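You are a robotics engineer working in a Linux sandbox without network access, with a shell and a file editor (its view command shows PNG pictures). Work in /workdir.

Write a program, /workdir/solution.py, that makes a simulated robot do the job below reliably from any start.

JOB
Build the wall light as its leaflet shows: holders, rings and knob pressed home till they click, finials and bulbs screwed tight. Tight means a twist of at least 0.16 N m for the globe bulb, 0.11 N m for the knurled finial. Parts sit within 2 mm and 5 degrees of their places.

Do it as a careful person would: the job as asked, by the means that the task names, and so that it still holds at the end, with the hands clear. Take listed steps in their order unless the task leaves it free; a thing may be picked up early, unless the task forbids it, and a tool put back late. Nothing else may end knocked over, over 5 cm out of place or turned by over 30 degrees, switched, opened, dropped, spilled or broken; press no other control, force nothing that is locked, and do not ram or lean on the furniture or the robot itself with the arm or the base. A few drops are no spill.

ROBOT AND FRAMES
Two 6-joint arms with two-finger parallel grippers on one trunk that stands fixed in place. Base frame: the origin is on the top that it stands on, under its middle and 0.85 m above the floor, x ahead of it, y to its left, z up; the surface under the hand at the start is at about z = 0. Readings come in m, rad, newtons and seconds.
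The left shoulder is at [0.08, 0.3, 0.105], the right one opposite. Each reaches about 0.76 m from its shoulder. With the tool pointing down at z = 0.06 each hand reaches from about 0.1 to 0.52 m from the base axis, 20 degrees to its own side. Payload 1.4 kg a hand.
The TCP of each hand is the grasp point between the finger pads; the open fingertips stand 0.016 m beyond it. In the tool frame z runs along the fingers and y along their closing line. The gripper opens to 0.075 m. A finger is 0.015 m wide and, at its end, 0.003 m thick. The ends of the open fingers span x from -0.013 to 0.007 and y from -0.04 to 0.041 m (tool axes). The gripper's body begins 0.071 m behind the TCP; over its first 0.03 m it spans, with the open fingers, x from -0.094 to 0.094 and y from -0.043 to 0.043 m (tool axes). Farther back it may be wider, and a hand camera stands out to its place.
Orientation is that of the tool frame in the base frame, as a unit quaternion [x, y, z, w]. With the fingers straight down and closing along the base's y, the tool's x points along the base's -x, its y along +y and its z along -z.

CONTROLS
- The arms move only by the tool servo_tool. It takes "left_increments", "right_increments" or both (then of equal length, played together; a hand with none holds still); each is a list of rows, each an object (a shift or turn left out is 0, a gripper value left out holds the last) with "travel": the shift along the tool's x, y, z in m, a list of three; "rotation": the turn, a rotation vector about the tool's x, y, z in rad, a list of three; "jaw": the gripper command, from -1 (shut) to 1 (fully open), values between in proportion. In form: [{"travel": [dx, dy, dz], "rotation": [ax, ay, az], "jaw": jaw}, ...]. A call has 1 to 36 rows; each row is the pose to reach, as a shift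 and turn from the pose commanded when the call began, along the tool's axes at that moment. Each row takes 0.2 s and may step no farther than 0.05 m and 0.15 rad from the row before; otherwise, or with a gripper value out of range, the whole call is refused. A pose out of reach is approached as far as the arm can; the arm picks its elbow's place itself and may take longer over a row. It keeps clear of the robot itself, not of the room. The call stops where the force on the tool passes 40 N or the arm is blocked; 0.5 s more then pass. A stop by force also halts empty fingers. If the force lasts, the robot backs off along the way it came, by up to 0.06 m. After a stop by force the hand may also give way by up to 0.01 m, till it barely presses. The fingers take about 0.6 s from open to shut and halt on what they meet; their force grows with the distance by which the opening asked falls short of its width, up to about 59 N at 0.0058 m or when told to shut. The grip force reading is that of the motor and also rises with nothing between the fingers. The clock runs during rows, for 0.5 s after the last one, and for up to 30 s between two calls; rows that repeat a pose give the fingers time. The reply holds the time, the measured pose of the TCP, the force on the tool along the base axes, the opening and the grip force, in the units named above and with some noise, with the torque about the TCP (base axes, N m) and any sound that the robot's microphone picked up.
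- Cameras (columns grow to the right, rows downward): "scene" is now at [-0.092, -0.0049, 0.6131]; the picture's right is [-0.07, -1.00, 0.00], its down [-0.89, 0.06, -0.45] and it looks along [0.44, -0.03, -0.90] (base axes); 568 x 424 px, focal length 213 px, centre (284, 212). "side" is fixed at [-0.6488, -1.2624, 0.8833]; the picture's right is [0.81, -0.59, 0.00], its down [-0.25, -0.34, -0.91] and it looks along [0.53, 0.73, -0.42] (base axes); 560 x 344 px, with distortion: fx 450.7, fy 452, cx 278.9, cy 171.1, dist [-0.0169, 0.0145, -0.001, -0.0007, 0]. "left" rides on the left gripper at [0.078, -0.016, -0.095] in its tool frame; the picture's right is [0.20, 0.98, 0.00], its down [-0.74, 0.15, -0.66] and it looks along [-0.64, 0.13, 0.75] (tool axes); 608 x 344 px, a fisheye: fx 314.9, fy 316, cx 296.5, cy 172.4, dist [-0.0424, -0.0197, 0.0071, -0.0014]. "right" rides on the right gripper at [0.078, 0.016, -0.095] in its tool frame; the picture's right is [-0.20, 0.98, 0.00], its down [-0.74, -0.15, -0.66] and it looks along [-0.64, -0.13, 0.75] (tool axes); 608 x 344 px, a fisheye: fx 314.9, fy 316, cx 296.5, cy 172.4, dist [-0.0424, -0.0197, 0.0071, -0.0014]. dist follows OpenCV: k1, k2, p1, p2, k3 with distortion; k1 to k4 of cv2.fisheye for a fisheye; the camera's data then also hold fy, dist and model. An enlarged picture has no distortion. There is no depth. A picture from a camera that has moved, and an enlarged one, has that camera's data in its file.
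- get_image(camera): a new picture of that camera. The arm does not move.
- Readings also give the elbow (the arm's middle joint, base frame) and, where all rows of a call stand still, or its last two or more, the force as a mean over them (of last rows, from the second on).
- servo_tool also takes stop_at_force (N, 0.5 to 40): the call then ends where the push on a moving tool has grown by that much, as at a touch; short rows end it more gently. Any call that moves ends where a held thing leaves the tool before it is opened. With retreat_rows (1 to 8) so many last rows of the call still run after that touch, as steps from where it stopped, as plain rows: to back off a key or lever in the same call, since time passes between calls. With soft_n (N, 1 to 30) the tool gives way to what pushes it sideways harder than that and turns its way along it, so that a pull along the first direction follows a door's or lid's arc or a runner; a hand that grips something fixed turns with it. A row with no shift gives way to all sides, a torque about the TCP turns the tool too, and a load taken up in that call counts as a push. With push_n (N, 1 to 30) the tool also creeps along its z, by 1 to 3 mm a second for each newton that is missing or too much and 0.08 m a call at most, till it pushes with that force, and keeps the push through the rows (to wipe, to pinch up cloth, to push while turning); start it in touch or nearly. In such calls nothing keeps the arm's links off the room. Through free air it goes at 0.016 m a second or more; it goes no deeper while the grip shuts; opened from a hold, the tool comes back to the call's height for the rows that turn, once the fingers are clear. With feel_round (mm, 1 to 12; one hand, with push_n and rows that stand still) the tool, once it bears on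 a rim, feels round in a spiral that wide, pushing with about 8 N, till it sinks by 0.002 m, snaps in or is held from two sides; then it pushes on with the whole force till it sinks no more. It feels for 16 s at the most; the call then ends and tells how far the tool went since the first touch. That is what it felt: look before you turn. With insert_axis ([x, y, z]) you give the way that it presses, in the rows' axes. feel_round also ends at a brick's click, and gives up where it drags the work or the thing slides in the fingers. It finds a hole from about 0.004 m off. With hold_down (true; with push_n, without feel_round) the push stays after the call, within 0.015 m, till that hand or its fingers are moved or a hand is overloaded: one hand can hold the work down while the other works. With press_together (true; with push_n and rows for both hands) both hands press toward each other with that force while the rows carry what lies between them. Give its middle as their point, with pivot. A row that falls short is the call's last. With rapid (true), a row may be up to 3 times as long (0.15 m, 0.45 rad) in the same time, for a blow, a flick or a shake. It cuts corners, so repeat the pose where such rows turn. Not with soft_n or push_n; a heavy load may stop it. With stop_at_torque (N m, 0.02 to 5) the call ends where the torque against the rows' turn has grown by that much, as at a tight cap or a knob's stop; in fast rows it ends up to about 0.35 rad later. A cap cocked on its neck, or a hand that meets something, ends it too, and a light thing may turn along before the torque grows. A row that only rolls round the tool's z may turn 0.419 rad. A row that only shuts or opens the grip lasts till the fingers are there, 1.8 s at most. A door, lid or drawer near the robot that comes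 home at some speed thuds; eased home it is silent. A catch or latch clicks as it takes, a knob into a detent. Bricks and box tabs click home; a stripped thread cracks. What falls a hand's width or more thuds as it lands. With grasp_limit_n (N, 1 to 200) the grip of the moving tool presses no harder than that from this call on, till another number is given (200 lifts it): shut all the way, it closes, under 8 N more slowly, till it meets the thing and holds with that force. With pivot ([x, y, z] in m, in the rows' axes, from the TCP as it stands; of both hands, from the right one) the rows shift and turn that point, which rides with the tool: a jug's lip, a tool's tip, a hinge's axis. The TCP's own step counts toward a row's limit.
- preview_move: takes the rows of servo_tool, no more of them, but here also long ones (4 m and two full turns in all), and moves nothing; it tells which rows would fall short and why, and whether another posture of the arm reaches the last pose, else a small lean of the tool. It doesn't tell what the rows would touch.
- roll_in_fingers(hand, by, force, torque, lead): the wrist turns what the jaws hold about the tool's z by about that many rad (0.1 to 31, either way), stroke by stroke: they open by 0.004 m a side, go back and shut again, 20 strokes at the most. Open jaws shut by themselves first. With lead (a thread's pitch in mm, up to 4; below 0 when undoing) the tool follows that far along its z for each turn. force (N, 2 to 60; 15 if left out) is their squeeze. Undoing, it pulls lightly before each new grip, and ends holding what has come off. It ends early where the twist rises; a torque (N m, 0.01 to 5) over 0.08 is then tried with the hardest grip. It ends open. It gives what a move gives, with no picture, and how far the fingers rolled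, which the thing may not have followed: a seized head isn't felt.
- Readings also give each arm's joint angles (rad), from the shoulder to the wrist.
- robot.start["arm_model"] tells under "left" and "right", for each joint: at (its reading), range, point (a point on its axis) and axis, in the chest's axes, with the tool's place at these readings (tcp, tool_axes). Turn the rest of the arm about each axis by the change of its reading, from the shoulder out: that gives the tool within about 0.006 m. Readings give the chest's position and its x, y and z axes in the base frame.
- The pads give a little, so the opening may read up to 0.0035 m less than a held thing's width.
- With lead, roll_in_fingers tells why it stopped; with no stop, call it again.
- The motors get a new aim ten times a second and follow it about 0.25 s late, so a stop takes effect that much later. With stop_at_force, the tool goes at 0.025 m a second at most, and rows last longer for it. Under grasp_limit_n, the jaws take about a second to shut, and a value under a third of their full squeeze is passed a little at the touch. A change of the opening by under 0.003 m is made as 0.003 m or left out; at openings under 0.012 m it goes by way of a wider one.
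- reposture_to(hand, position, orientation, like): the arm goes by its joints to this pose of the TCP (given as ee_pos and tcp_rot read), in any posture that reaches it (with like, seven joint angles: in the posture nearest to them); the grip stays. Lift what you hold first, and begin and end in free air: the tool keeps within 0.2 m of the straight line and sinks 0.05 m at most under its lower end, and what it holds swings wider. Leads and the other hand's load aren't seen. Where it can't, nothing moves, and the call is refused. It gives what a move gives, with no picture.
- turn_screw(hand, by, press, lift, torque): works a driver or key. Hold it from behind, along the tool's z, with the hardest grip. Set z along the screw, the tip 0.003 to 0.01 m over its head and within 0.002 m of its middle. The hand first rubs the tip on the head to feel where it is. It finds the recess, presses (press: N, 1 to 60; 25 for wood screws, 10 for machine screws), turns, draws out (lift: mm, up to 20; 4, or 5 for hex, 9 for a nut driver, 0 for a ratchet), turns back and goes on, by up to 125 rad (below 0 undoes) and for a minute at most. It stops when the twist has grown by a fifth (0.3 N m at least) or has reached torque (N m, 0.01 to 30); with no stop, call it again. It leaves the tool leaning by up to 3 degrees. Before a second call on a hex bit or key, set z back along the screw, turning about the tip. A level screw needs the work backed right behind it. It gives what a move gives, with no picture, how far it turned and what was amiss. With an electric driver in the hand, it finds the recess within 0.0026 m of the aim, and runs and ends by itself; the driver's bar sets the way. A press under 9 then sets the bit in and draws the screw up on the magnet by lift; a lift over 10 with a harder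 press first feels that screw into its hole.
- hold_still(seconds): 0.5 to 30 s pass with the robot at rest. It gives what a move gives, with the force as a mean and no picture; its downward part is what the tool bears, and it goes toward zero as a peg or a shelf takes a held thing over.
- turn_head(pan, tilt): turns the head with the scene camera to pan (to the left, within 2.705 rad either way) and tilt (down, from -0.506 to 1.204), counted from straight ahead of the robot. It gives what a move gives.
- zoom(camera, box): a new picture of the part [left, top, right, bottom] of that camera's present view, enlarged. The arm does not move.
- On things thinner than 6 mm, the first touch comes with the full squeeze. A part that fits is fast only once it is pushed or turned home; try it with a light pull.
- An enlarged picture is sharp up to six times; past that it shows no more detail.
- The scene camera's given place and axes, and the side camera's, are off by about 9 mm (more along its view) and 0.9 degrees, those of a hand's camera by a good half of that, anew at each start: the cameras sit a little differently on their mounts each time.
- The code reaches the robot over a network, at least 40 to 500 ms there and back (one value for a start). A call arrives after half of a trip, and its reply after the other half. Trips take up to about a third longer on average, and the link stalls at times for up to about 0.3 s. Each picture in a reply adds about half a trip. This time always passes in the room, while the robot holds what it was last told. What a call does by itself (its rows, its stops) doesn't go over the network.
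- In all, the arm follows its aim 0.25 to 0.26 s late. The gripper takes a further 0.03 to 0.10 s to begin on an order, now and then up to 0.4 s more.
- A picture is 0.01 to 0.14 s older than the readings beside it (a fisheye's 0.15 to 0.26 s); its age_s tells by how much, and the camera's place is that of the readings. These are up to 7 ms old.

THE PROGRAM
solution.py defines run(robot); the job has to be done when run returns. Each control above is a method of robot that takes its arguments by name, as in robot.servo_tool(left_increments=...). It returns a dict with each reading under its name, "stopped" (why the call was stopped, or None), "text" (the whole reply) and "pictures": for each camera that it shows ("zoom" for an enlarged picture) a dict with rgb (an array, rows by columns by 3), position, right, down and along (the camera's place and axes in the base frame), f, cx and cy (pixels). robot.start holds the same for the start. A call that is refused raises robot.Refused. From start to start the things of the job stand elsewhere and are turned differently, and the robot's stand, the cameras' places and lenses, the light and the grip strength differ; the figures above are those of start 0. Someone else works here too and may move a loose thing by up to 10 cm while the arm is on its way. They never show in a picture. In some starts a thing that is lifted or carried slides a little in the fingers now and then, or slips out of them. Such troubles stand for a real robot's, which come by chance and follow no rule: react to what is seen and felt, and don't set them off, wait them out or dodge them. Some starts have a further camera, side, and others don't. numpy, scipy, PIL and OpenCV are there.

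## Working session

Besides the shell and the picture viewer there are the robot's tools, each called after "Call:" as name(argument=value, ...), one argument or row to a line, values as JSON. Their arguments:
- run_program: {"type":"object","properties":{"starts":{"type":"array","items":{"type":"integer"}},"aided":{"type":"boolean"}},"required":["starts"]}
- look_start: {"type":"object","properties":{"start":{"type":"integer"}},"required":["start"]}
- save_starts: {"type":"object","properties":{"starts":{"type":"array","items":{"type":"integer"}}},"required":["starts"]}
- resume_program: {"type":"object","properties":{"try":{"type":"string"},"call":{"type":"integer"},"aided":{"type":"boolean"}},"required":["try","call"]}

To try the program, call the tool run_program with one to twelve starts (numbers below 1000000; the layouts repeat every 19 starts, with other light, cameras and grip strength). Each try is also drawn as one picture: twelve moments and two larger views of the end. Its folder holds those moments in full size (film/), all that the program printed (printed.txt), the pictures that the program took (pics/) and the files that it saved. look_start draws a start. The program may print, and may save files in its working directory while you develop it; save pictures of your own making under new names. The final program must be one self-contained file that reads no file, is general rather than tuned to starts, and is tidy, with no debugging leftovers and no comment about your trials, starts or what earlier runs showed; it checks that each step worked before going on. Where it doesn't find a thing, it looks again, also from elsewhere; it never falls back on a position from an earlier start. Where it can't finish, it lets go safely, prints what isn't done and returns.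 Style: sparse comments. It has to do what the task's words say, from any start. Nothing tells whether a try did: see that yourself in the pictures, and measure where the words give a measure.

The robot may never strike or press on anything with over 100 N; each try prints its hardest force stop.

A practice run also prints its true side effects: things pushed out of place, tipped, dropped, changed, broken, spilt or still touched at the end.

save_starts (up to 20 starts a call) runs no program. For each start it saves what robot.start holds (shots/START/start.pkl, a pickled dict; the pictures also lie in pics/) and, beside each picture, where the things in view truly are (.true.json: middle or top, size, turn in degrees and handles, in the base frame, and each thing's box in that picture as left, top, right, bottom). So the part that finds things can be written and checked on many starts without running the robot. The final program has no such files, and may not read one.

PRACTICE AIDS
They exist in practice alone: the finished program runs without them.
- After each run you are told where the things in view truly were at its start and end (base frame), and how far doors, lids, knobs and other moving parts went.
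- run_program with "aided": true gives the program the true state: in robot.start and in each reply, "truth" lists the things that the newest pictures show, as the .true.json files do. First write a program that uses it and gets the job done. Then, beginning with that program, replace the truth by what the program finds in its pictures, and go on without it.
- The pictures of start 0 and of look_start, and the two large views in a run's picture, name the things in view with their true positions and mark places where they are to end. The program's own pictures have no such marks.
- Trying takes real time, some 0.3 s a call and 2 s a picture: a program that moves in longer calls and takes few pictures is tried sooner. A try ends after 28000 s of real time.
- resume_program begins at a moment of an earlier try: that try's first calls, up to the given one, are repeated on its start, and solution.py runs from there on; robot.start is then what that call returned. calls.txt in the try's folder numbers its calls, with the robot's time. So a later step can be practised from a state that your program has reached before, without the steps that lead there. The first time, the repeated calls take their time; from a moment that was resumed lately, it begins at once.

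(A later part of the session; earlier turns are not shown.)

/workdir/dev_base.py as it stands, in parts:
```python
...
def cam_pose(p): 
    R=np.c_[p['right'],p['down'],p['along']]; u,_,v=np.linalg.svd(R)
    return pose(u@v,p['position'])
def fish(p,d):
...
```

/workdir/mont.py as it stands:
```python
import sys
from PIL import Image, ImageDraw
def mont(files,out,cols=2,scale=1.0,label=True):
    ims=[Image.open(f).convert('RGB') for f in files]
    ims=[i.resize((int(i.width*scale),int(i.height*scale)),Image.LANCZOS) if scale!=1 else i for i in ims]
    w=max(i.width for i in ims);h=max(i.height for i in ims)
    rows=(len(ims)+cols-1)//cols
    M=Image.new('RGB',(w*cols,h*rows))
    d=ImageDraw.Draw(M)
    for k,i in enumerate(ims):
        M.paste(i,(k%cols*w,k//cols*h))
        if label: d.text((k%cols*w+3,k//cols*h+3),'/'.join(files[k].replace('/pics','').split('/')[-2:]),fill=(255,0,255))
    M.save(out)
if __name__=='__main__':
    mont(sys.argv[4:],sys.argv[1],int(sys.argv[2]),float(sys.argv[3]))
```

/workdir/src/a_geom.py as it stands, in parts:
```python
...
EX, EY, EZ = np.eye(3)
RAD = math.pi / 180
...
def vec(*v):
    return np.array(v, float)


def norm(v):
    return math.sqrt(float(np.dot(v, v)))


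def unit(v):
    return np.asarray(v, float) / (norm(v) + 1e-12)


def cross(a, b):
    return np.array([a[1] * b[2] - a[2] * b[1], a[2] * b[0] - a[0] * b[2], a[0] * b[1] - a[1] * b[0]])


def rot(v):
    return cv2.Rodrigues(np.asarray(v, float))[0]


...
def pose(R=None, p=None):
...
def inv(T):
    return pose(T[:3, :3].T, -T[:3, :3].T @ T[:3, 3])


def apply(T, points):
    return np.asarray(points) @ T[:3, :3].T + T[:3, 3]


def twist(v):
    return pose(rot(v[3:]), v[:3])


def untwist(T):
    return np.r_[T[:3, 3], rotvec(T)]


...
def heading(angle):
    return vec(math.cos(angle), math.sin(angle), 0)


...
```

Call:
run_program(
  starts=[0,19,2],
  aided=true,
)

```text
start 0: the program ran to its end; ended at 190 s after 124 calls; force stops 0; side effects: none; picture: runs/006_start0/film.png
truly, at the start (base frame, m): light backboard middle [0.351, -0.002, 0.027], turned -78.0 degrees; rosette middle [0.328, 0.198, 0.011], turned 145.0 degrees; amber shade middle [0.238, -0.224, 0.012], turned -90.0 degrees; rosette middle [0.305, 0.297, 0.011], turned 105.0 degrees; amber shade middle [0.238, -0.312, 0.012], turned -90.0 degrees; rosette middle [0.236, 0.198, 0.011], turned -114.0 degrees; amber shade middle [0.238, -0.4, 0.012], turned -90.0 degrees; cover plate middle [0.408, 0.29, 0.013], turned -90.0 degrees; lamp holder middle [0.09, 0.153, 0.013], turned 66.0 degrees; shade ring middle [0.312, -0.231, 0.013], turned -163.0 degrees; globe bulb middle [0.428, -0.226, 0.024], turned 28.0 degrees; lamp holder middle [0.158, 0.361, 0.013], turned 125.0 degrees; shade ring middle [0.337, -0.3, 0.013], turned -175.0 degrees; globe bulb middle [0.396, -0.308, 0.042], turned -90.0 degrees; lamp holder middle [0.235, 0.318, 0.031], turned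 -90.0 degrees; shade ring middle [0.323, -0.409, 0.013], turned 26.0 degrees
truly, at the end (base frame, m): light backboard middle [0.351, -0.002, 0.027], turned -78.0 degrees; rosette middle [0.328, 0.198, 0.011], turned 145.0 degrees; amber shade middle [0.238, -0.224, 0.012], turned -90.0 degrees; rosette middle [0.305, 0.297, 0.011], turned 105.0 degrees; amber shade middle [0.238, -0.312, 0.012], turned -90.0 degrees; rosette middle [0.236, 0.198, 0.011], turned -114.0 degrees; amber shade middle [0.238, -0.4, 0.012], turned -90.0 degrees; cover plate middle [0.408, 0.29, 0.013], turned -90.0 degrees; lamp holder middle [0.09, 0.153, 0.013], turned 66.0 degrees; shade ring middle [0.312, -0.231, 0.013], turned -163.0 degrees; globe bulb middle [0.428, -0.226, 0.024], turned 28.0 degrees; lamp holder middle [0.158, 0.361, 0.013], turned 125.0 degrees; shade ring middle [0.337, -0.3, 0.013], turned -175.0 degrees; globe bulb middle [0.396, -0.308, 0.042], turned -90.0 degrees; lamp holder middle [0.235, 0.318, 0.031], turned -90.0 degrees; shade ring middle [0.323, -0.409, 0.013], turned 26.0 degrees

start 19: the program ran to its end; ended at 166 s after 124 calls; force stops 0; side effects: none; picture: runs/006_start19/film.png
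truly, at the start (base frame, m): light backboard middle [0.351, -0.002, 0.027], turned -78.0 degrees; rosette middle [0.328, 0.198, 0.011], turned 145.0 degrees; amber shade middle [0.238, -0.224, 0.012], turned -90.0 degrees; rosette middle [0.305, 0.297, 0.011], turned 105.0 degrees; amber shade middle [0.238, -0.312, 0.012], turned -90.0 degrees; rosette middle [0.236, 0.198, 0.011], turned -114.0 degrees; amber shade middle [0.238, -0.4, 0.012], turned -90.0 degrees; cover plate middle [0.408, 0.29, 0.013], turned -90.0 degrees; lamp holder middle [0.09, 0.153, 0.013], turned 66.0 degrees; shade ring middle [0.312, -0.231, 0.013], turned -163.0 degrees; globe bulb middle [0.428, -0.226, 0.024], turned 28.0 degrees; lamp holder middle [0.158, 0.361, 0.013], turned 125.0 degrees; shade ring middle [0.337, -0.3, 0.013], turned -175.0 degrees; globe bulb middle [0.396, -0.308, 0.042], turned -90.0 degrees; lamp holder middle [0.235, 0.318, 0.031], turned -90.0 degrees; shade ring middle [0.323, -0.409, 0.013], turned 26.0 degrees
truly, at the end (base frame, m): light backboard middle [0.351, -0.002, 0.027], turned -78.0 degrees; rosette middle [0.328, 0.198, 0.011], turned 145.0 degrees; amber shade middle [0.238, -0.224, 0.012], turned -90.0 degrees; rosette middle [0.305, 0.297, 0.011], turned 105.0 degrees; amber shade middle [0.238, -0.312, 0.012], turned -90.0 degrees; rosette middle [0.236, 0.198, 0.011], turned -114.0 degrees; amber shade middle [0.238, -0.4, 0.012], turned -90.0 degrees; cover plate middle [0.408, 0.29, 0.013], turned -90.0 degrees; lamp holder middle [0.09, 0.153, 0.013], turned 66.0 degrees; shade ring middle [0.312, -0.231, 0.013], turned -163.0 degrees; globe bulb middle [0.428, -0.226, 0.024], turned 28.0 degrees; lamp holder middle [0.158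, 0.361, 0.013], turned 125.0 degrees; shade ring middle [0.337, -0.3, 0.013], turned -175.0 degrees; globe bulb middle [0.396, -0.308, 0.042], turned -90.0 degrees; lamp holder middle [0.235, 0.318, 0.031], turned -90.0 degrees; shade ring middle [0.323, -0.409, 0.013], turned 26.0 degrees

start 2: the program ran to its end; ended at 187 s after 124 calls; force stops 0; side effects: none; picture: runs/006_start2/film.png
truly, at the start (base frame, m): light backboard middle [0.273, 0.103, 0.027], turned -51.0 degrees; rosette middle [0.305, 0.305, 0.011], turned -90.0 degrees; amber shade middle [0.235, -0.122, 0.012], turned -90.0 degrees; rosette middle [0.289, 0.38, 0.011], turned 10.0 degrees; amber shade middle [0.235, -0.21, 0.012], turned -90.0 degrees; rosette middle [0.305, 0.461, 0.011], turned -90.0 degrees; amber shade middle [0.235, -0.298, 0.012], turned -90.0 degrees; cover plate middle [0.408, 0.39, 0.013], turned -90.0 degrees; lamp holder middle [0.228, 0.416, 0.018], turned -167.0 degrees; shade ring middle [0.327, -0.098, 0.013], turned 94.0 degrees; globe bulb middle [0.429, -0.147, 0.025], turned -22.0 degrees; lamp holder middle [0.133, 0.402, 0.012], turned -39.0 degrees; shade ring middle [0.3, -0.174, 0.013], turned 8.0 degrees; globe bulb middle [0.424, -0.232, 0.024], turned 0.0 degrees; lamp holder middle [0.144, 0.504, 0.013], turned -127.0 degrees; shade ring middle [0.3, -0.26, 0.013], turned -143.0 degrees
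truly, at the end (base frame, m): light backboard middle [0.273, 0.103, 0.027], turned -51.0 degrees; rosette middle [0.305, 0.305, 0.011], turned -90.0 degrees; amber shade middle [0.235, -0.122, 0.012], turned -90.0 degrees; rosette middle [0.289, 0.38, 0.011], turned 10.0 degrees; amber shade middle [0.235, -0.21, 0.012], turned -90.0 degrees; rosette middle [0.305, 0.461, 0.011], turned -90.0 degrees; amber shade middle [0.235, -0.298, 0.012], turned -90.0 degrees; cover plate middle [0.408, 0.39, 0.013], turned -90.0 degrees; lamp holder middle [0.228, 0.416, 0.018], turned -167.0 degrees; shade ring middle [0.327, -0.098, 0.013], turned 94.0 degrees; globe bulb middle [0.429, -0.147, 0.025], turned -22.0 degrees; lamp holder middle [0.133, 0.402, 0.012], turned -39.0 degrees; shade ring middle [0.3, -0.174, 0.013], turned 8.0 degrees; globe bulb middle [0.424, -0.232, 0.024], turned 0.0 degrees; lamp holder middle [0.144, 0.504, 0.013], turned -127.0 degrees; shade ring middle [0.3, -0.26, 0.013], turned -143.0 degrees
```

```bash
cd /workdir; ls -d runs/*; d=runs/006_start0; cat $d/log.txt; python3 mont.py tmp/a.png 6 0.45 $(ls $d/pics/*.png | grep -v 000_ | head -30)
```

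```text
runs/002_start0
runs/003_start0
runs/004_start0
runs/005_start0
runs/006_start0
runs/006_start19
runs/006_start2
```

View /workdir/tmp/a.png

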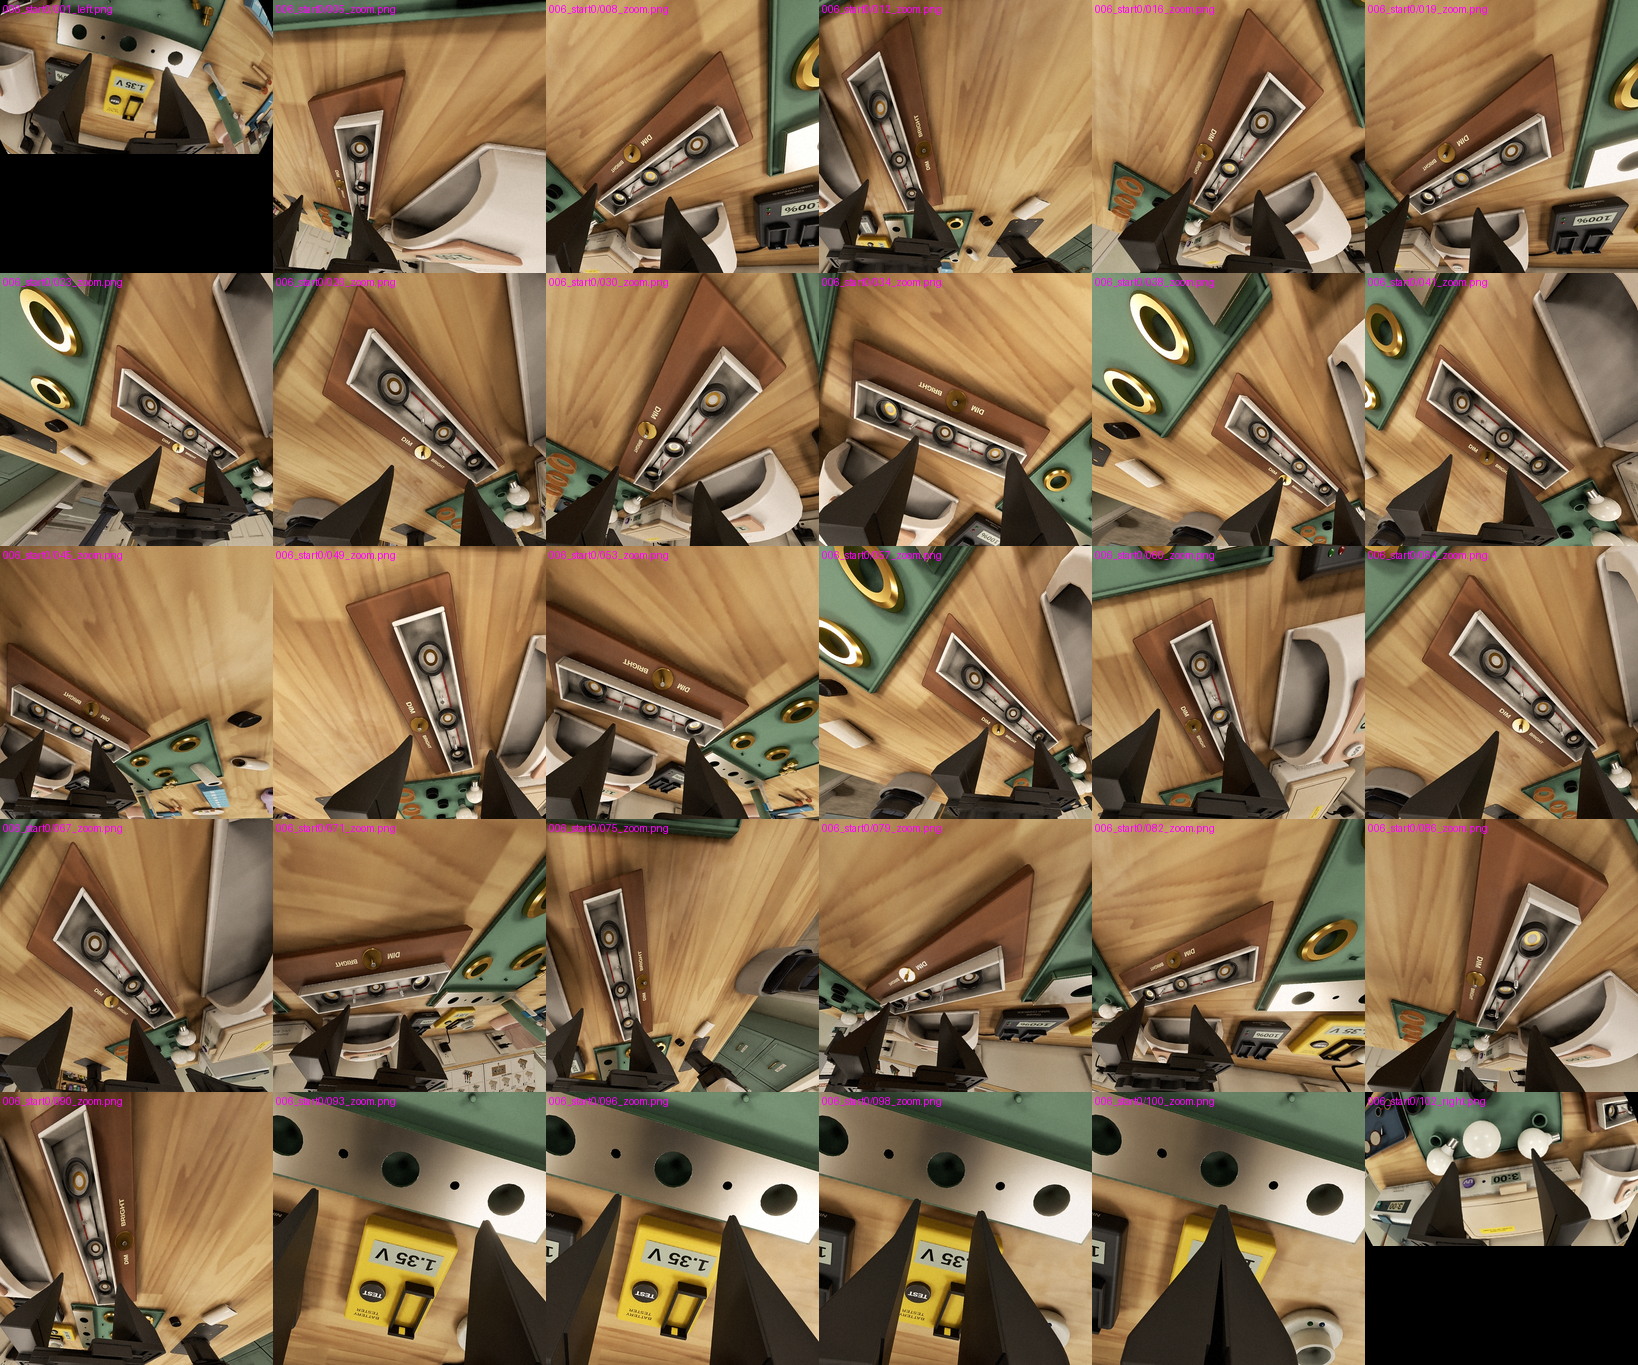

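```bash
cd /workdir; cat > src/b_vision.py <<'E'


# ------------------------------------------------------------------ vision

GREY, BLUE, GREEN, RED = vec(.33, .34, .33), vec(0, 0, 1), vec(0, 1, 0), vec(1, 0, 0)
WARM, REDDISH, ANY = vec(.6, .4, -1), vec(1, -1, 0), vec(0, 0, 0)


def camera_pose(picture):
    u, _, v = np.linalg.svd(np.c_[picture['right'], picture['down'], picture['along']])
    return pose(u @ v, picture['position'])


class View:
    """A pinhole picture; T is the best guess of the camera's pose."""

    def __init__(self, picture):
        self.rgb = picture['rgb']
        self.f, self.centre = picture['f'], vec(picture['cx'] - 0.5, picture['cy'] - 0.5)
        self.T = self.told = camera_pose(picture)
        self.size = vec(self.rgb.shape[1], self.rgb.shape[0])
        self.blocked = np.zeros(self.rgb.shape[:2], np.uint8)
        self.layers = {}

    def tone(self, blur=0.8):
        if blur not in self.layers:
            self.layers[blur] = cv2.GaussianBlur(np.log(self.rgb.astype(np.float32) + 25), (0, 0), blur)
        return self.layers[blur]

    def pixels(self, points):
        points = np.asarray(points)
        return self.f * points[..., :2] / np.maximum(points[..., 2:], 1e-4) + self.centre

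    def project(self, points):
        return self.pixels(apply(inv(self.T), points))

    def rays(self, uv):
        xy = (np.asarray(uv, float) - self.centre) / self.f
        return np.concatenate([xy, np.ones(xy.shape[:-1] + (1,))], -1)

    def on_level(self, uv, z):
        d = self.rays(uv) @ self.T[:3, :3].T
        return self.T[:3, 3] + d * ((z - self.T[2, 3]) / d[..., 2:])

    def usable(self, uv, border=3):
        ok = ((uv >= border) & (uv < self.size - 1 - border)).all(-1)
        ij = np.where(ok[..., None], uv, 0).astype(int)
        return ok & (self.blocked[ij[..., 1], ij[..., 0]] == 0)


def sample(image, uv):
    uv = np.asarray(uv, np.float32)
    return cv2.remap(image, uv[..., 0], uv[..., 1], cv2.INTER_LINEAR, borderMode=cv2.BORDER_REPLICATE)


class Shape:
    """Edges to look for and the solids that may hide them. An edge's cue is the colour mix that rises inwards."""

    def __init__(self):
        self.fixed, self.turned, self.solids = [], [], []

    def line(self, a, b, inward, cue, step=0.002):
        a, b = vec(*a), vec(*b)
        n = max(2, int(norm(b - a) / step))
        self.fixed.append((a + np.outer((np.arange(n) + 0.5) / n, b - a), np.tile(unit(b - a), (n, 1)),
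                           np.tile(vec(*inward), (n, 1)), np.tile(cue, (n, 1))))
        return self

    def oblong(self, half_x, half_y, z, cue, y=0.0, trim=0.002):
        for s in (-1, 1):
            self.line((trim - half_x, y + s * half_y, z), (half_x - trim, y + s * half_y, z), -s * EY, cue)
            self.line((s * half_x, y + trim - half_y, z), (s * half_x, y + half_y - trim, z), -s * EX, cue, 0.0012)
        return self

    def circle(self, r, z, cue, at=(0, 0), n=48):
        a = np.linspace(0, 2 * math.pi, n, endpoint=False)
        out = np.c_[np.cos(a), np.sin(a), 0 * a]
        self.fixed.append((vec(*at, z) + r * out, np.c_[-out[:, 1], out[:, 0], 0 * a], -out, np.tile(cue, (n, 1))))
        return self

    def outline(self, profile, cue, at=(0, 0), step=0.0012):
        """The silhouette of a round body with the given (radius, height) profile."""
        self.turned.append((np.array(profile, float), cue, vec(*at, 0), step))
        return self

    def block(self, low, high):
        self.solids.append(('block', vec(*low), vec(*high)))
        return self

    def tube(self, inner, outer, low, high, at=(0, 0)):
        self.solids.append(('tube', vec(*at), inner, outer, low, high))
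        return self

    def ball(self, r, z, at=(0, 0)):
        self.solids.append(('ball', vec(*at, z), r))
        return self

    def add(self, other, x=0.0, y=0.0, z=0.0, edges=True):
        d = vec(x, y, z)
        if edges:
            self.fixed += [(p + d, t, i, c) for p, t, i, c in other.fixed]
            self.turned += [(profile + (0, z), c, at + (x, y, 0), step) for profile, c, at, step in other.turned]
        for s in other.solids:
            self.solids.append((s[0], s[1] + d, s[2] + d) if s[0] == 'block' else (s[0], s[1] + d, s[2])
                               if s[0] == 'ball' else (s[0], s[1] + d[:2], s[2], s[3], s[4] + z, s[5] + z))
        return self

    def hides(self, points, eye):
        rays = eye - points
        length = np.linalg.norm(rays, axis=1)
        rays = rays / length[:, None] + 1e-9
        hidden = np.zeros(len(points), bool)
        slack = 0.0003

        def slab(low, high, axis):
            a, b = (low + slack - points[:, axis]) / rays[:, axis], (high - slack - points[:, axis]) / rays[:, axis]
            return np.minimum(a, b), np.maximum(a, b)

        def within(centre, r):
            o, d = points[:, :len(centre)] - centre, rays[:, :len(centre)]
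            a, b = (d * d).sum(1), (o * d).sum(1)
            disc = b * b - a * ((o * o).sum(1) - r * r)
            root = np.sqrt(np.maximum(disc, 0))
            return np.where(disc > 0, (-b - root) / a, 9), np.where(disc > 0, (-b + root) / a, -9)

        for s in self.solids:
            if s[0] == 'block':
                spans = [slab(s[1][k], s[2][k], k) for k in range(3)]
            elif s[0] == 'ball':
                spans = [within(s[1], s[2] - slack)]
            else:
                spans = [slab(s[4], s[5], 2), within(s[1], s[3] - slack)]
            first = np.max([a for a, _ in spans] + [0 * length], 0)
            last = np.min([b for _, b in spans] + [length], 0)
            hit = last > first
            if s[0] == 'tube' and s[2] > 0:
                a, b = within(s[1], s[2] + slack)
                hit &= (first < a) | (last > b)
            hidden |= hit
        return hidden

    def edges(self, eye):
        """Points, tangents, inward directions and cues of the edges seen from eye."""
        groups = list(self.fixed)
        for profile, cue, at, step in self.turned:
            e = eye - at
            far, bearing = math.hypot(e[0], e[1]) + 1e-9, math.atan2(e[1], e[0])
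            for (r0, z0), (r1, z1) in zip(profile[:-1], profile[1:]):
                span = math.hypot(r1 - r0, z1 - z0)
                nr, nz = (z1 - z0) / span, (r0 - r1) / span
                c = (nr * r0 - nz * (e[2] - z0)) / (nr * far + 1e-12)
                if abs(c) >= 0.995:
                    continue
                n = max(1, round(span / step))
                s = (np.arange(n)[:, None] + 0.5) / n
                for a in (bearing + math.acos(c), bearing - math.acos(c)):
                    out = heading(a)
                    groups.append((at + out * (r0 + s * (r1 - r0)) + EZ * (z0 + s * (z1 - z0)),
                                   np.tile(unit(out * (r1 - r0) + EZ * (z1 - z0)), (n, 1)),
                                   np.tile(-out * nr - EZ * nz, (n, 1)), np.tile(cue, (n, 1))))
        points, tangents, inward, cues = (np.concatenate(g) for g in zip(*groups))
        seen = ~self.hides(points, eye)
        return points[seen], tangents[seen], inward[seen], cues[seen]


class Trace:
    """The visible edges of a shape in a picture; C is the shape's pose in the camera's frame."""

    def __init__(self, view, shape, C, cover=None, clip=True):
        eye = inv(C)[:3, 3]
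        points, tangents, inward, cues = shape.edges(eye)
        inside = apply(C, points)
        uv = view.pixels(inside)
        keep = inside[:, 2] > 0.02
        if clip:
            keep &= view.usable(uv)
        for other, D in cover or ():
            keep &= ~other.hides(apply(inv(D), inside), inv(D)[:3, 3])
        t = view.pixels(apply(C, points + 1e-4 * tangents)) - uv
        normal = np.c_[-t[:, 1], t[:, 0]] / (np.linalg.norm(t, axis=1)[:, None] + 1e-12)
        normal *= np.where(((view.pixels(apply(C, points + 1e-4 * inward)) - uv) * normal).sum(1) < 0, -1, 1)[:, None]
        self.view, self.total = view, len(points)
        self.points, self.uv, self.normal, self.cues = points[keep], uv[keep], normal[keep], cues[keep]

    def search(self, reach):
        """Offsets along the normals to the likeliest edges, and their contrast."""
        steps = np.arange(-math.ceil(reach) - 2, math.ceil(reach) + 3, 1.0)
        along = np.c_[self.normal[:, 1], -self.normal[:, 0]]
        grid = self.uv[:, None] + steps[None, :, None] * self.normal[:, None]
        tone = self.view.tone()
        rows = sum(sample(tone, grid + k * along[:, None]) for k in (-1.2, 0, 1.2)) / 3
        rise = rows[:, 2:] - rows[:, :-2]
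        free = ~self.cues.any(1)
        g = np.where(free[:, None], 0.6 * np.linalg.norm(rise, axis=2), np.einsum('nsc,nc->ns', rise, self.cues))
        g = g * self.view.usable(grid[:, 1:-1], 0)
        peak = (g[:, 1:-1] >= g[:, :-2]) & (g[:, 1:-1] > g[:, 2:])
        score = np.sqrt(np.clip(g[:, 1:-1], 0, 0.4)) * peak * np.exp(-0.5 * (steps[2:-2] / reach) ** 2)
        k, i = score.argmax(1), np.arange(len(g))
        a, b, c = g[i, k], g[i, k + 1], g[i, k + 2]
        offset = steps[k + 2] + np.clip(0.5 * (a - c) / np.minimum(a - 2 * b + c, -1e-6), -1, 1)
        return offset, np.where(score[i, k] > 0, b, 0)

    def slopes(self, C):
        """How the edges move along their normals as the shape shifts and turns in its own frame."""
        p = apply(C, self.points)
        n = self.view.f / p[:, 2:] * np.c_[self.normal, -(self.normal * p[:, :2]).sum(1) / p[:, 2]] @ C[:3, :3]
        return np.c_[n, np.cross(self.points, n)]
E
cat > dv.py <<'E'
# offline helpers
import glob,pickle,sys,os,time
for _f in sorted(glob.glob('/workdir/src/[ab]_*.py')): exec(open(_f).read())
from PIL import Image
np.set_printoptions(precision=4,suppress=True,linewidth=200)
def recs(d,tag=None):
    out=[pickle.load(open(f,'rb')) for f in sorted(glob.glob(d+'/rec*.pkl'))]
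    return [p for p in out if tag is None or p['tag']==tag]
def draw(view,shape,C,k=2,img=None,col=(0,255,255)):
    im=cv2.resize(view.rgb,None,fx=k,fy=k,interpolation=cv2.INTER_CUBIC) if img is None else img
    for u in Trace(view,shape,C).uv: cv2.circle(im,tuple(np.round(((u+.5)*k-.5)*8).astype(int)),7,col,-1,cv2.LINE_AA,3)
    return im
def tile(ims,out,cols=2):
    h=max(i.shape[0] for i in ims);w=max(i.shape[1] for i in ims)
    M=np.zeros((h*((len(ims)+cols-1)//cols),w*cols,3),np.uint8)
    for k,i in enumerate(ims): M[k//cols*h:k//cols*h+i.shape[0],k%cols*w:k%cols*w+i.shape[1]]=i
    Image.fromarray(M).save(out)
def gn(view,shape,C,sched=(10,6,4,3,2,2),prior=None):
    for reach in sched:
        tr=Trace(view,shape,C); o,g=tr.search(reach); J=tr.slopes(C); w0=np.clip(g/0.1,0,1)*(g>0.03); d=np.zeros(6)
        for it in range(4):
            w=w0/(1+((o-J@d)/(reach*0.35))**2)
            d=np.linalg.solve(J.T@(J*w[:,None])+np.diag([1e3]*3+[30]*3),J.T@(w*o))
        C=C@twist(d)
    return C,np.mean((np.abs(o-J@d)<1)&(g>0.03))
E
cat > t_board.py <<'E'
exec(open('dv.py').read())
D=dict(hx=.135,hy=.05,zt=.016,bx=.117,by=.025,bo=.016,bz=.037,wall=.002,so=.016,si=.013,sz=.029,pitch=.08,ro=.008,ri=.005,rz=.018,ky=-.03,kr=.013,kz=.018)
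def board(D):
    s=Shape(); g=type('o',(),D)
    s.block((-g.hx,-g.hy,0),(g.hx,g.hy,g.zt)); 
    s.oblong(g.hx,g.hy,g.zt,-GREEN,trim=.006); s.oblong(g.hx,g.hy,0,-GREEN,trim=.006)
    s.oblong(g.bx,g.by,g.bz,BLUE,g.bo); s.oblong(g.bx-g.wall,g.by-g.wall,g.bz,-BLUE,g.bo); s.oblong(g.bx,g.by,g.zt,BLUE,g.bo)
    for k in(-1,1):
        s.block((-g.bx,g.bo+k*(g.by-g.wall/2)-g.wall/2,0),(g.bx,g.bo+k*(g.by-g.wall/2)+g.wall/2,g.bz))
        s.block((k*(g.bx-g.wall/2)-g.wall/2,g.bo-g.by,0),(k*(g.bx-g.wall/2)+g.wall/2,g.bo+g.by,g.bz))
    for k in(-1,0,1):
        at=(k*g.pitch,g.bo)
        s.circle(g.so,g.sz,-GREY,at).circle(g.si,g.sz,GREY,at).circle(g.ro,g.rz,WARM,at,32).circle(g.ri,g.rz,-WARM,at,24).tube(g.si,g.so,0,g.sz,at)
    s.circle(g.kr,g.kz,GREEN,(0,g.ky))
    return s
if __name__=='__main__':
    rs=recs('runs/006_start0','board'); B=pose(rot(EZ*-78*RAD),(0.351,-0.002,0))
    ims=[]
    for i in (1,8,13,19):
        v=View(rs[i]); C=inv(v.T)@B; im=draw(v,board(D),C,1,col=(255,0,255))
        C,q=gn(v,board(D),C,(30,20,15,10,6,4,3,2,2)); print(q,untwist(v.T@C@inv(B)))
        ims.append(cv2.resize(draw(v,board(D),C,1,im),None,fx=1.4,fy=1.4))
    tile(ims,'tmp/a.png')
E
python3 t_board.py
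```

```text
0.3217821782178218 [ 0.0061  0.0414 -0.0168 -0.1012 -0.0378 -0.103 ]
0.34779913205207685 [ 0.0091  0.0335 -0.0106 -0.0325 -0.0218 -0.0769]
0.40324675324675324 [ 0.012   0.0331 -0.0146 -0.0275 -0.0444 -0.0779]
0.49455587392550143 [ 0.005   0.0263 -0.0433  0.0134 -0.0885 -0.0842]
```

View /workdir/tmp/a.png

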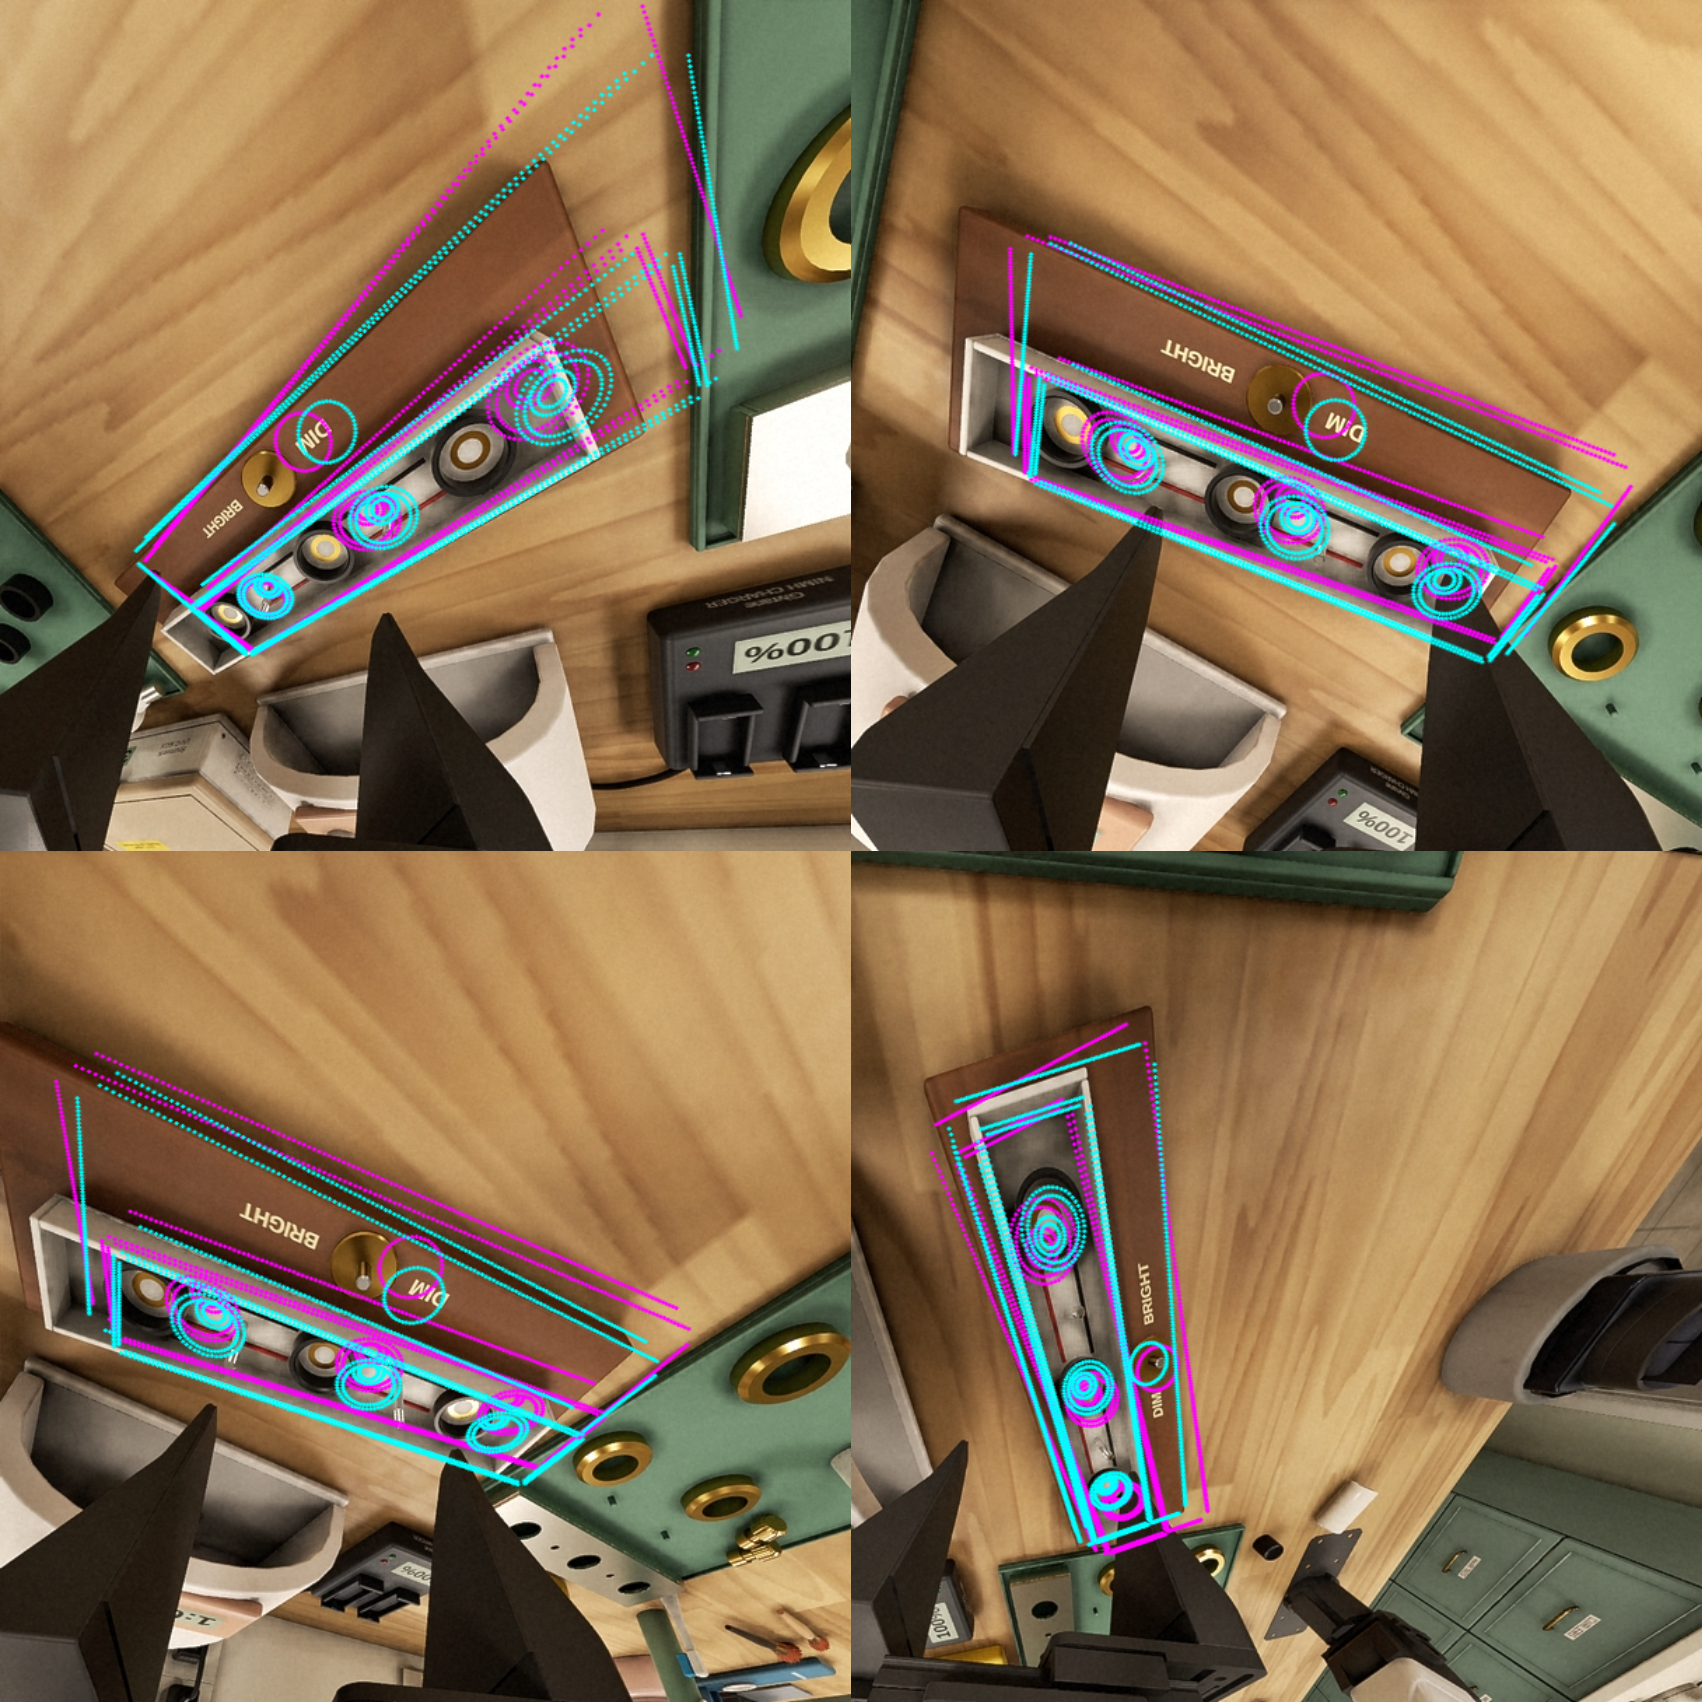

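```bash
cd /workdir; python3 - <<'E'
s=open('src/b_vision.py').read()
s=s.replace('''    def pixels(self, points):''','''    def response(self, cue, slack):
        """For 16 directions: is there an edge of this cue within slack pixels? At half size."""
        key = tuple(cue), slack
        if key not in self.layers:
            gx, gy = (cv2.Sobel(self.tone(), cv2.CV_32F, *d, scale=0.25) for d in ((1, 0), (0, 1)))
            if cue.any():
                gx, gy = gx @ cue.astype(np.float32), gy @ cue.astype(np.float32)
            else:
                k = (gx * gx + gy * gy).argmax(2)[..., None]
                gx, gy = np.take_along_axis(gx, k, 2)[..., 0], np.take_along_axis(gy, k, 2)[..., 0]
            size, way = cv2.cartToPolar(gx, gy)
            size = np.clip((size - 0.04) / 0.16, 0, 1) * (self.blocked == 0)
            disc = cv2.getStructuringElement(cv2.MORPH_ELLIPSE, (2 * slack + 1,) * 2)
            maps = []
            for k in range(16):
                agree = np.cos(way - np.float32(k * math.pi / 8))
                m = (255 * size * np.clip(((agree if cue.any() else abs(agree)) - 0.85) / 0.1, 0, 1)).astype(np.uint8)
                maps.append(cv2.blur(cv2.dilate(m, disc), (slack | 1,) * 2)[::2, ::2])
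            self.layers[key] = np.array(maps)
        return self.layers[key]

    def pixels(self, points):''')
s+='''

def seek(view, shape, C, spread, cover=None, tries=3000, best=4):
    """The likeliest poses near C; spread's columns are the twists by which C may be off."""
    trace = Trace(view, shape, C, cover, clip=False)
    if len(trace.points) < 8:
        return []
    rng = np.random.default_rng(len(trace.points))
    pick = rng.permutation(len(trace.points))[:260]
    points, cues = trace.points[pick].astype(np.float32), trace.cues[pick]
    ways = np.round(np.arctan2(trace.normal[pick, 1], trace.normal[pick, 0]) / (math.pi / 8)).astype(int) % 16
    kinds, kind = np.unique(cues, axis=0, return_inverse=True)
    moves = np.sqrt(np.median(((trace.slopes(C) @ spread) ** 2).sum(1)))

    def score(twists, slack):
        R = (C[:3, :3] @ Rotation.from_rotvec(twists[:, 3:]).as_matrix()).astype(np.float32)
        uv = view.pixels(points @ R.transpose(0, 2, 1) + apply(C, twists[:, :3]).astype(np.float32)[:, None])
        seen = view.usable(uv)
        ij = (np.where(seen[..., None], uv + 1, 0) / 2).astype(int)
        maps = np.array([view.response(c, slack) for c in kinds])
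        hits = maps[kind.ravel(), ways, ij[..., 1], ij[..., 0]] / 255
        return np.where(seen, hits, 0.25).mean(1)

    z = rng.normal(size=(tries, spread.shape[1]))
    z[0] = 0
    scale = 1.0
    for count in (40, 20, 10, best):
        slack = min((2, 4, 8), key=lambda s: abs(s - 0.3 * moves * scale))
        value = score(z @ spread.T, slack) - 0.003 * (z * z).sum(1)
        kept = []
        for i in np.argsort(-value)[:600]:
            if not kept or ((z[kept] - z[i]) ** 2).sum(1).min() > 0.1:
                kept.append(i)
                if len(kept) == count:
                    break
        leaders = z[kept]
        scale *= 0.42
        z = np.r_[leaders, np.repeat(leaders, tries // (2 * len(kept)), 0)]
        z[len(kept):] += scale * rng.normal(size=z[len(kept):].shape)
    return [C @ twist(spread @ v) for v in leaders]


class Fit:
    """A shape's pose C in the camera's frame, drawn to the picture's edges but held near a guess."""

    def __init__(self, view, shape, C, guess, spread, cover=None, reaches=(7, 5, 3, 2, 2)):
        self.view, self.C, self.quality, self.count, self.info = view, C, 0.0, 0, np.zeros((6, 6))
        stiffness = np.linalg.inv(spread @ spread.T + 1e-13 * np.eye(6))
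        for reach in reaches:
            trace = Trace(view, shape, self.C, cover)
            if len(trace.points) < 12:
                self.quality = 0.0
                return
            offset, contrast = trace.search(reach)
            J, away, step = trace.slopes(self.C), untwist(inv(guess) @ self.C), np.zeros(6)
            sure = np.clip((contrast - 0.03) / 0.1, 0, 1) * 2 / reach
            for _ in range(4):
                weight = sure / (1 + ((offset - J @ step) / (0.3 * reach)) ** 2) ** 2
                self.info = J.T @ (J * weight[:, None])
                step = np.linalg.solve(self.info + stiffness, J.T @ (weight * offset) - stiffness @ away)
            self.C = self.C @ twist(step)
            good = (abs(offset - J @ step) < 1.2) & (contrast > 0.05)
            self.quality, self.count = good.sum() / max(len(good), 0.35 * trace.total), int(good.sum())
        self.T = view.T @ self.C


def find(view, shape, T, spread, cover=None, tries=3000, best=4):
    """The best fit of a shape thought to be at T, or None."""
    C = inv(view.T) @ T
    fits = [Fit(view, shape, D, C, spread, cover) for D in seek(view, shape, C, spread, cover, tries, best) + [C]]
    fit = max(fits, key=lambda f: f.quality)
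    return fit if fit.quality > 0 else None
'''
open('src/b_vision.py','w').write(s)
E
cat > t_board2.py <<'E'
exec(open('t_board.py').read().split('if __name__')[0])
from scipy.optimize import least_squares
out=[]
for d in ('006_start0','006_start19','006_start2'):
  for i,p in enumerate(recs('runs/'+d,'board')):
    t=[x for x in p['truth'] if x['name']=='light backboard'][0]
    B=pose(rot(EZ*t['yaw']*RAD),t['centre'][:2]+[0])
    v=View(p); t0=time.time()
    f=find(v,board(D),B,np.diag([.016,.016,.008,.04,.04,.05]),tries=6000)
    print(d,i,p['cam'],'%.2f %.1fs'%(f.quality,time.time()-t0),untwist(inv(B)@f.T)) if i%6==0 else None
    out.append(dict(d=d,i=i,p=p,B=B,C=f.C,q=f.quality))
pickle.dump(out,open('tmp/bf.pkl','wb'))
print(np.round([o['q'] for o in out],2))
E
python3 t_board2.py
```

```text
006_start0 0 left 0.53 1.0s [ 0.0241 -0.006   0.0033  0.0516 -0.0152 -0.0779]
006_start0 6 left 0.51 1.0s [ 0.0266 -0.0045  0.0096 -0.0019 -0.0614 -0.0717]
006_start0 12 left 0.55 0.9s [ 0.0289 -0.0021  0.0054  0.0988 -0.0788 -0.0701]
006_start0 18 left 0.56 0.8s [ 0.0228  0.0016  0.0054  0.0246 -0.0286 -0.0769]
006_start0 24 right 0.51 1.0s [-0.0197  0.0059  0.0117  0.0866  0.0461 -0.0154]
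006_start0 30 right 0.49 1.0s [-0.0111  0.0039  0.0117  0.0301  0.0198 -0.0279]
006_start19 0 left 0.52 0.9s [ 0.0273  0.0027  0.0035  0.1223 -0.0678 -0.0567]
006_start19 6 left 0.49 1.0s [ 0.0306  0.0033  0.0132  0.1156 -0.0691 -0.0536]
006_start19 12 left 0.52 1.0s [ 0.0297  0.0041  0.0107  0.0975 -0.0814 -0.0595]
006_start19 18 left 0.54 0.9s [ 0.016   0.0006  0.0092  0.0403 -0.0327 -0.0636]
006_start19 24 right 0.53 0.9s [-0.0183  0.0004  0.0077  0.0636  0.0317 -0.0028]
006_start19 30 right 0.49 0.9s [-0.0152  0.0077  0.0081  0.0368 -0.0067 -0.0286]
006_start2 0 left 0.48 0.9s [-0.0106  0.0085  0.0078  0.024   0.0567 -0.0026]
006_start2 6 left 0.46 0.9s [-0.0115  0.005   0.0062  0.0229  0.0345  0.0019]
006_start2 12 left 0.51 0.8s [-0.0105  0.0127  0.0091 -0.0052  0.0488 -0.0053]
006_start2 18 left 0.44 0.8s [-0.0084  0.0137  0.0081  0.0777  0.0638 -0.0039]
006_start2 24 right 0.43 1.0s [ 0.0024 -0.0063  0.0192 -0.0384  0.0275  0.0488]
006_start2 30 right 0.58 0.7s [ 0.0045 -0.0029  0.0192  0.0029  0.0188  0.0423]
[0.53 0.52 0.48 0.54 0.52 0.56 0.51 0.51 0.53 0.55 0.61 0.52 0.55 0.45 0.62 0.48 0.49 0.59 0.56 0.5  0.47 0.58 0.52 0.54 0.51 0.52 0.49 0.52 0.5  0.51 0.49 0.54 0.5  0.61 0.52 0.51 0.49 0.55 0.49
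 0.54 0.49 0.46 0.45 0.52 0.59 0.48 0.52 0.44 0.6  0.46 0.5  0.58 0.54 0.43 0.53 0.58 0.46 0.51 0.53 0.51 0.43 0.49 0.5  0.48 0.49 0.51 0.53 0.54 0.48 0.49 0.45 0.48 0.54 0.57 0.46 0.47 0.52 0.46
 0.46 0.46 0.51 0.51 0.42 0.48 0.55 0.51 0.44 0.52 0.44 0.58 0.46 0.55 0.43 0.5  0.54 0.51 0.55 0.55 0.58 0.48 0.57 0.52]
```

```bash
cd /workdir; cat > ba.py <<'E'
exec(open('dv.py').read())
def bundle(make,D,free,items,rounds=((6,)*3+(4,)*3+(2.5,)*4),prior=None,verbose=True):
    """items: dicts with view, C. Refines dims in D and all poses. Model points matched by nearest neighbour."""
    from scipy.spatial import cKDTree
    D=dict(D)
    for reach in rounds:
        base=make(D); pert=[make({**D,k:D[k]+2e-6}) for k in free]
        H=np.eye(len(free))*1e4; b=np.zeros(len(free)); keep=[]; qs=[]
        for it in items:
            v,C=it['view'],it['C']; tr=Trace(v,base,C,it.get('cover'))
            if len(tr.points)<10: keep.append(None); continue
            o,g=tr.search(reach); J=tr.slopes(C); eye=inv(C)[:3,3]
            K=[]
            for s in pert:
                sol=s.solids; s.solids=[]; pts=s.edges(eye)[0]; s.solids=sol
                dist,j=cKDTree(pts).query(tr.points); dp=(pts[j]-tr.points)/2e-6; dp[dist>2e-5]=0
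                K.append((J[:,:3]*dp).sum(1))
            K=np.array(K).T
            w=np.clip((g-.03)/.1,0,1)/(1+(o/(.35*reach))**2)**2
            A=J.T@(J*w[:,None])+np.diag([1e2]*3+[1]*3); Bm=J.T@(K*w[:,None]); a=J.T@(w*o)
            if 'hold' in it: A=A+it['hold']
            Ai=np.linalg.inv(A)
            H+=K.T@(K*w[:,None])-Bm.T@Ai@Bm; b+=K.T@(w*o)-Bm.T@Ai@a
            keep.append((Ai,Bm,a)); it['q']=np.mean((abs(o)<1.2)&(g>.05)); qs.append(it['q'])
        d=np.linalg.solve(H,b)
        for k,x in zip(free,d): D[k]+=x
        for it,kk in zip(items,keep):
            if kk: it['C']=it['C']@twist(kk[0]@(kk[2]-kk[1]@d))
    if verbose: print('q %.2f'%np.mean(qs),{k:round(D[k]*1000,2) for k in D})
    return D
E
cat > t_board3.py <<'E'
exec(open('t_board.py').read().split('if __name__')[0]); exec(open('ba.py').read())
out=pickle.load(open('tmp/bf.pkl','rb'))
its=[dict(view=View(o['p']),C=o['C']) for o in out[:68:2]]
D=bundle(board,D,[k for k in D if k!='hx'],its)
D=bundle(board,D,[k for k in D if k!='hx'],its)
print(np.round([i['q'] for i in its],2))
pickle.dump(D,open('tmp/D.pkl','wb'))
tile([draw(its[i]['view'],board(D),its[i]['C'],2.2)[200:1100,100:1300] for i in (4,)]+[draw(its[i]['view'],board(D),its[i]['C'],2.2)[200:1100,100:1300] for i in (7,)],'tmp/a.png',1)
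E
python3 t_board3.py
```

```text
q 0.79 {'hx': 135.0, 'hy': np.float64(50.06), 'zt': np.float64(15.67), 'bx': np.float64(116.42), 'by': np.float64(24.08), 'bo': np.float64(13.22), 'bz': np.float64(37.21), 'wall': np.float64(3.01), 'so': np.float64(16.19), 'si': np.float64(13.12), 'sz': np.float64(27.91), 'pitch': np.float64(80.25), 'ro': np.float64(7.8), 'ri': np.float64(5.09), 'rz': np.float64(18.79), 'ky': np.float64(-33.09), 'kr': np.float64(13.67), 'kz': np.float64(17.94)}
q 0.79 {'hx': 135.0, 'hy': np.float64(50.05), 'zt': np.float64(15.52), 'bx': np.float64(116.36), 'by': np.float64(24.06), 'bo': np.float64(13.17), 'bz': np.float64(37.18), 'wall': np.float64(3.01), 'so': np.float64(16.18), 'si': np.float64(13.11), 'sz': np.float64(27.91), 'pitch': np.float64(80.21), 'ro': np.float64(7.79), 'ri': np.float64(5.09), 'rz': np.float64(18.76), 'ky': np.float64(-33.1), 'kr': np.float64(13.63), 'kz': np.float64(17.97)}
[0.74 0.8  0.72 0.85 0.69 0.92 0.89 0.89 0.84 0.73 0.69 0.65 0.81 0.8  0.93 0.76 0.77 0.72 0.8  0.67 0.86 0.67 0.87 0.88 0.89 0.85 0.71 0.68 0.67 0.85 0.78 0.92 0.76 0.78]
```

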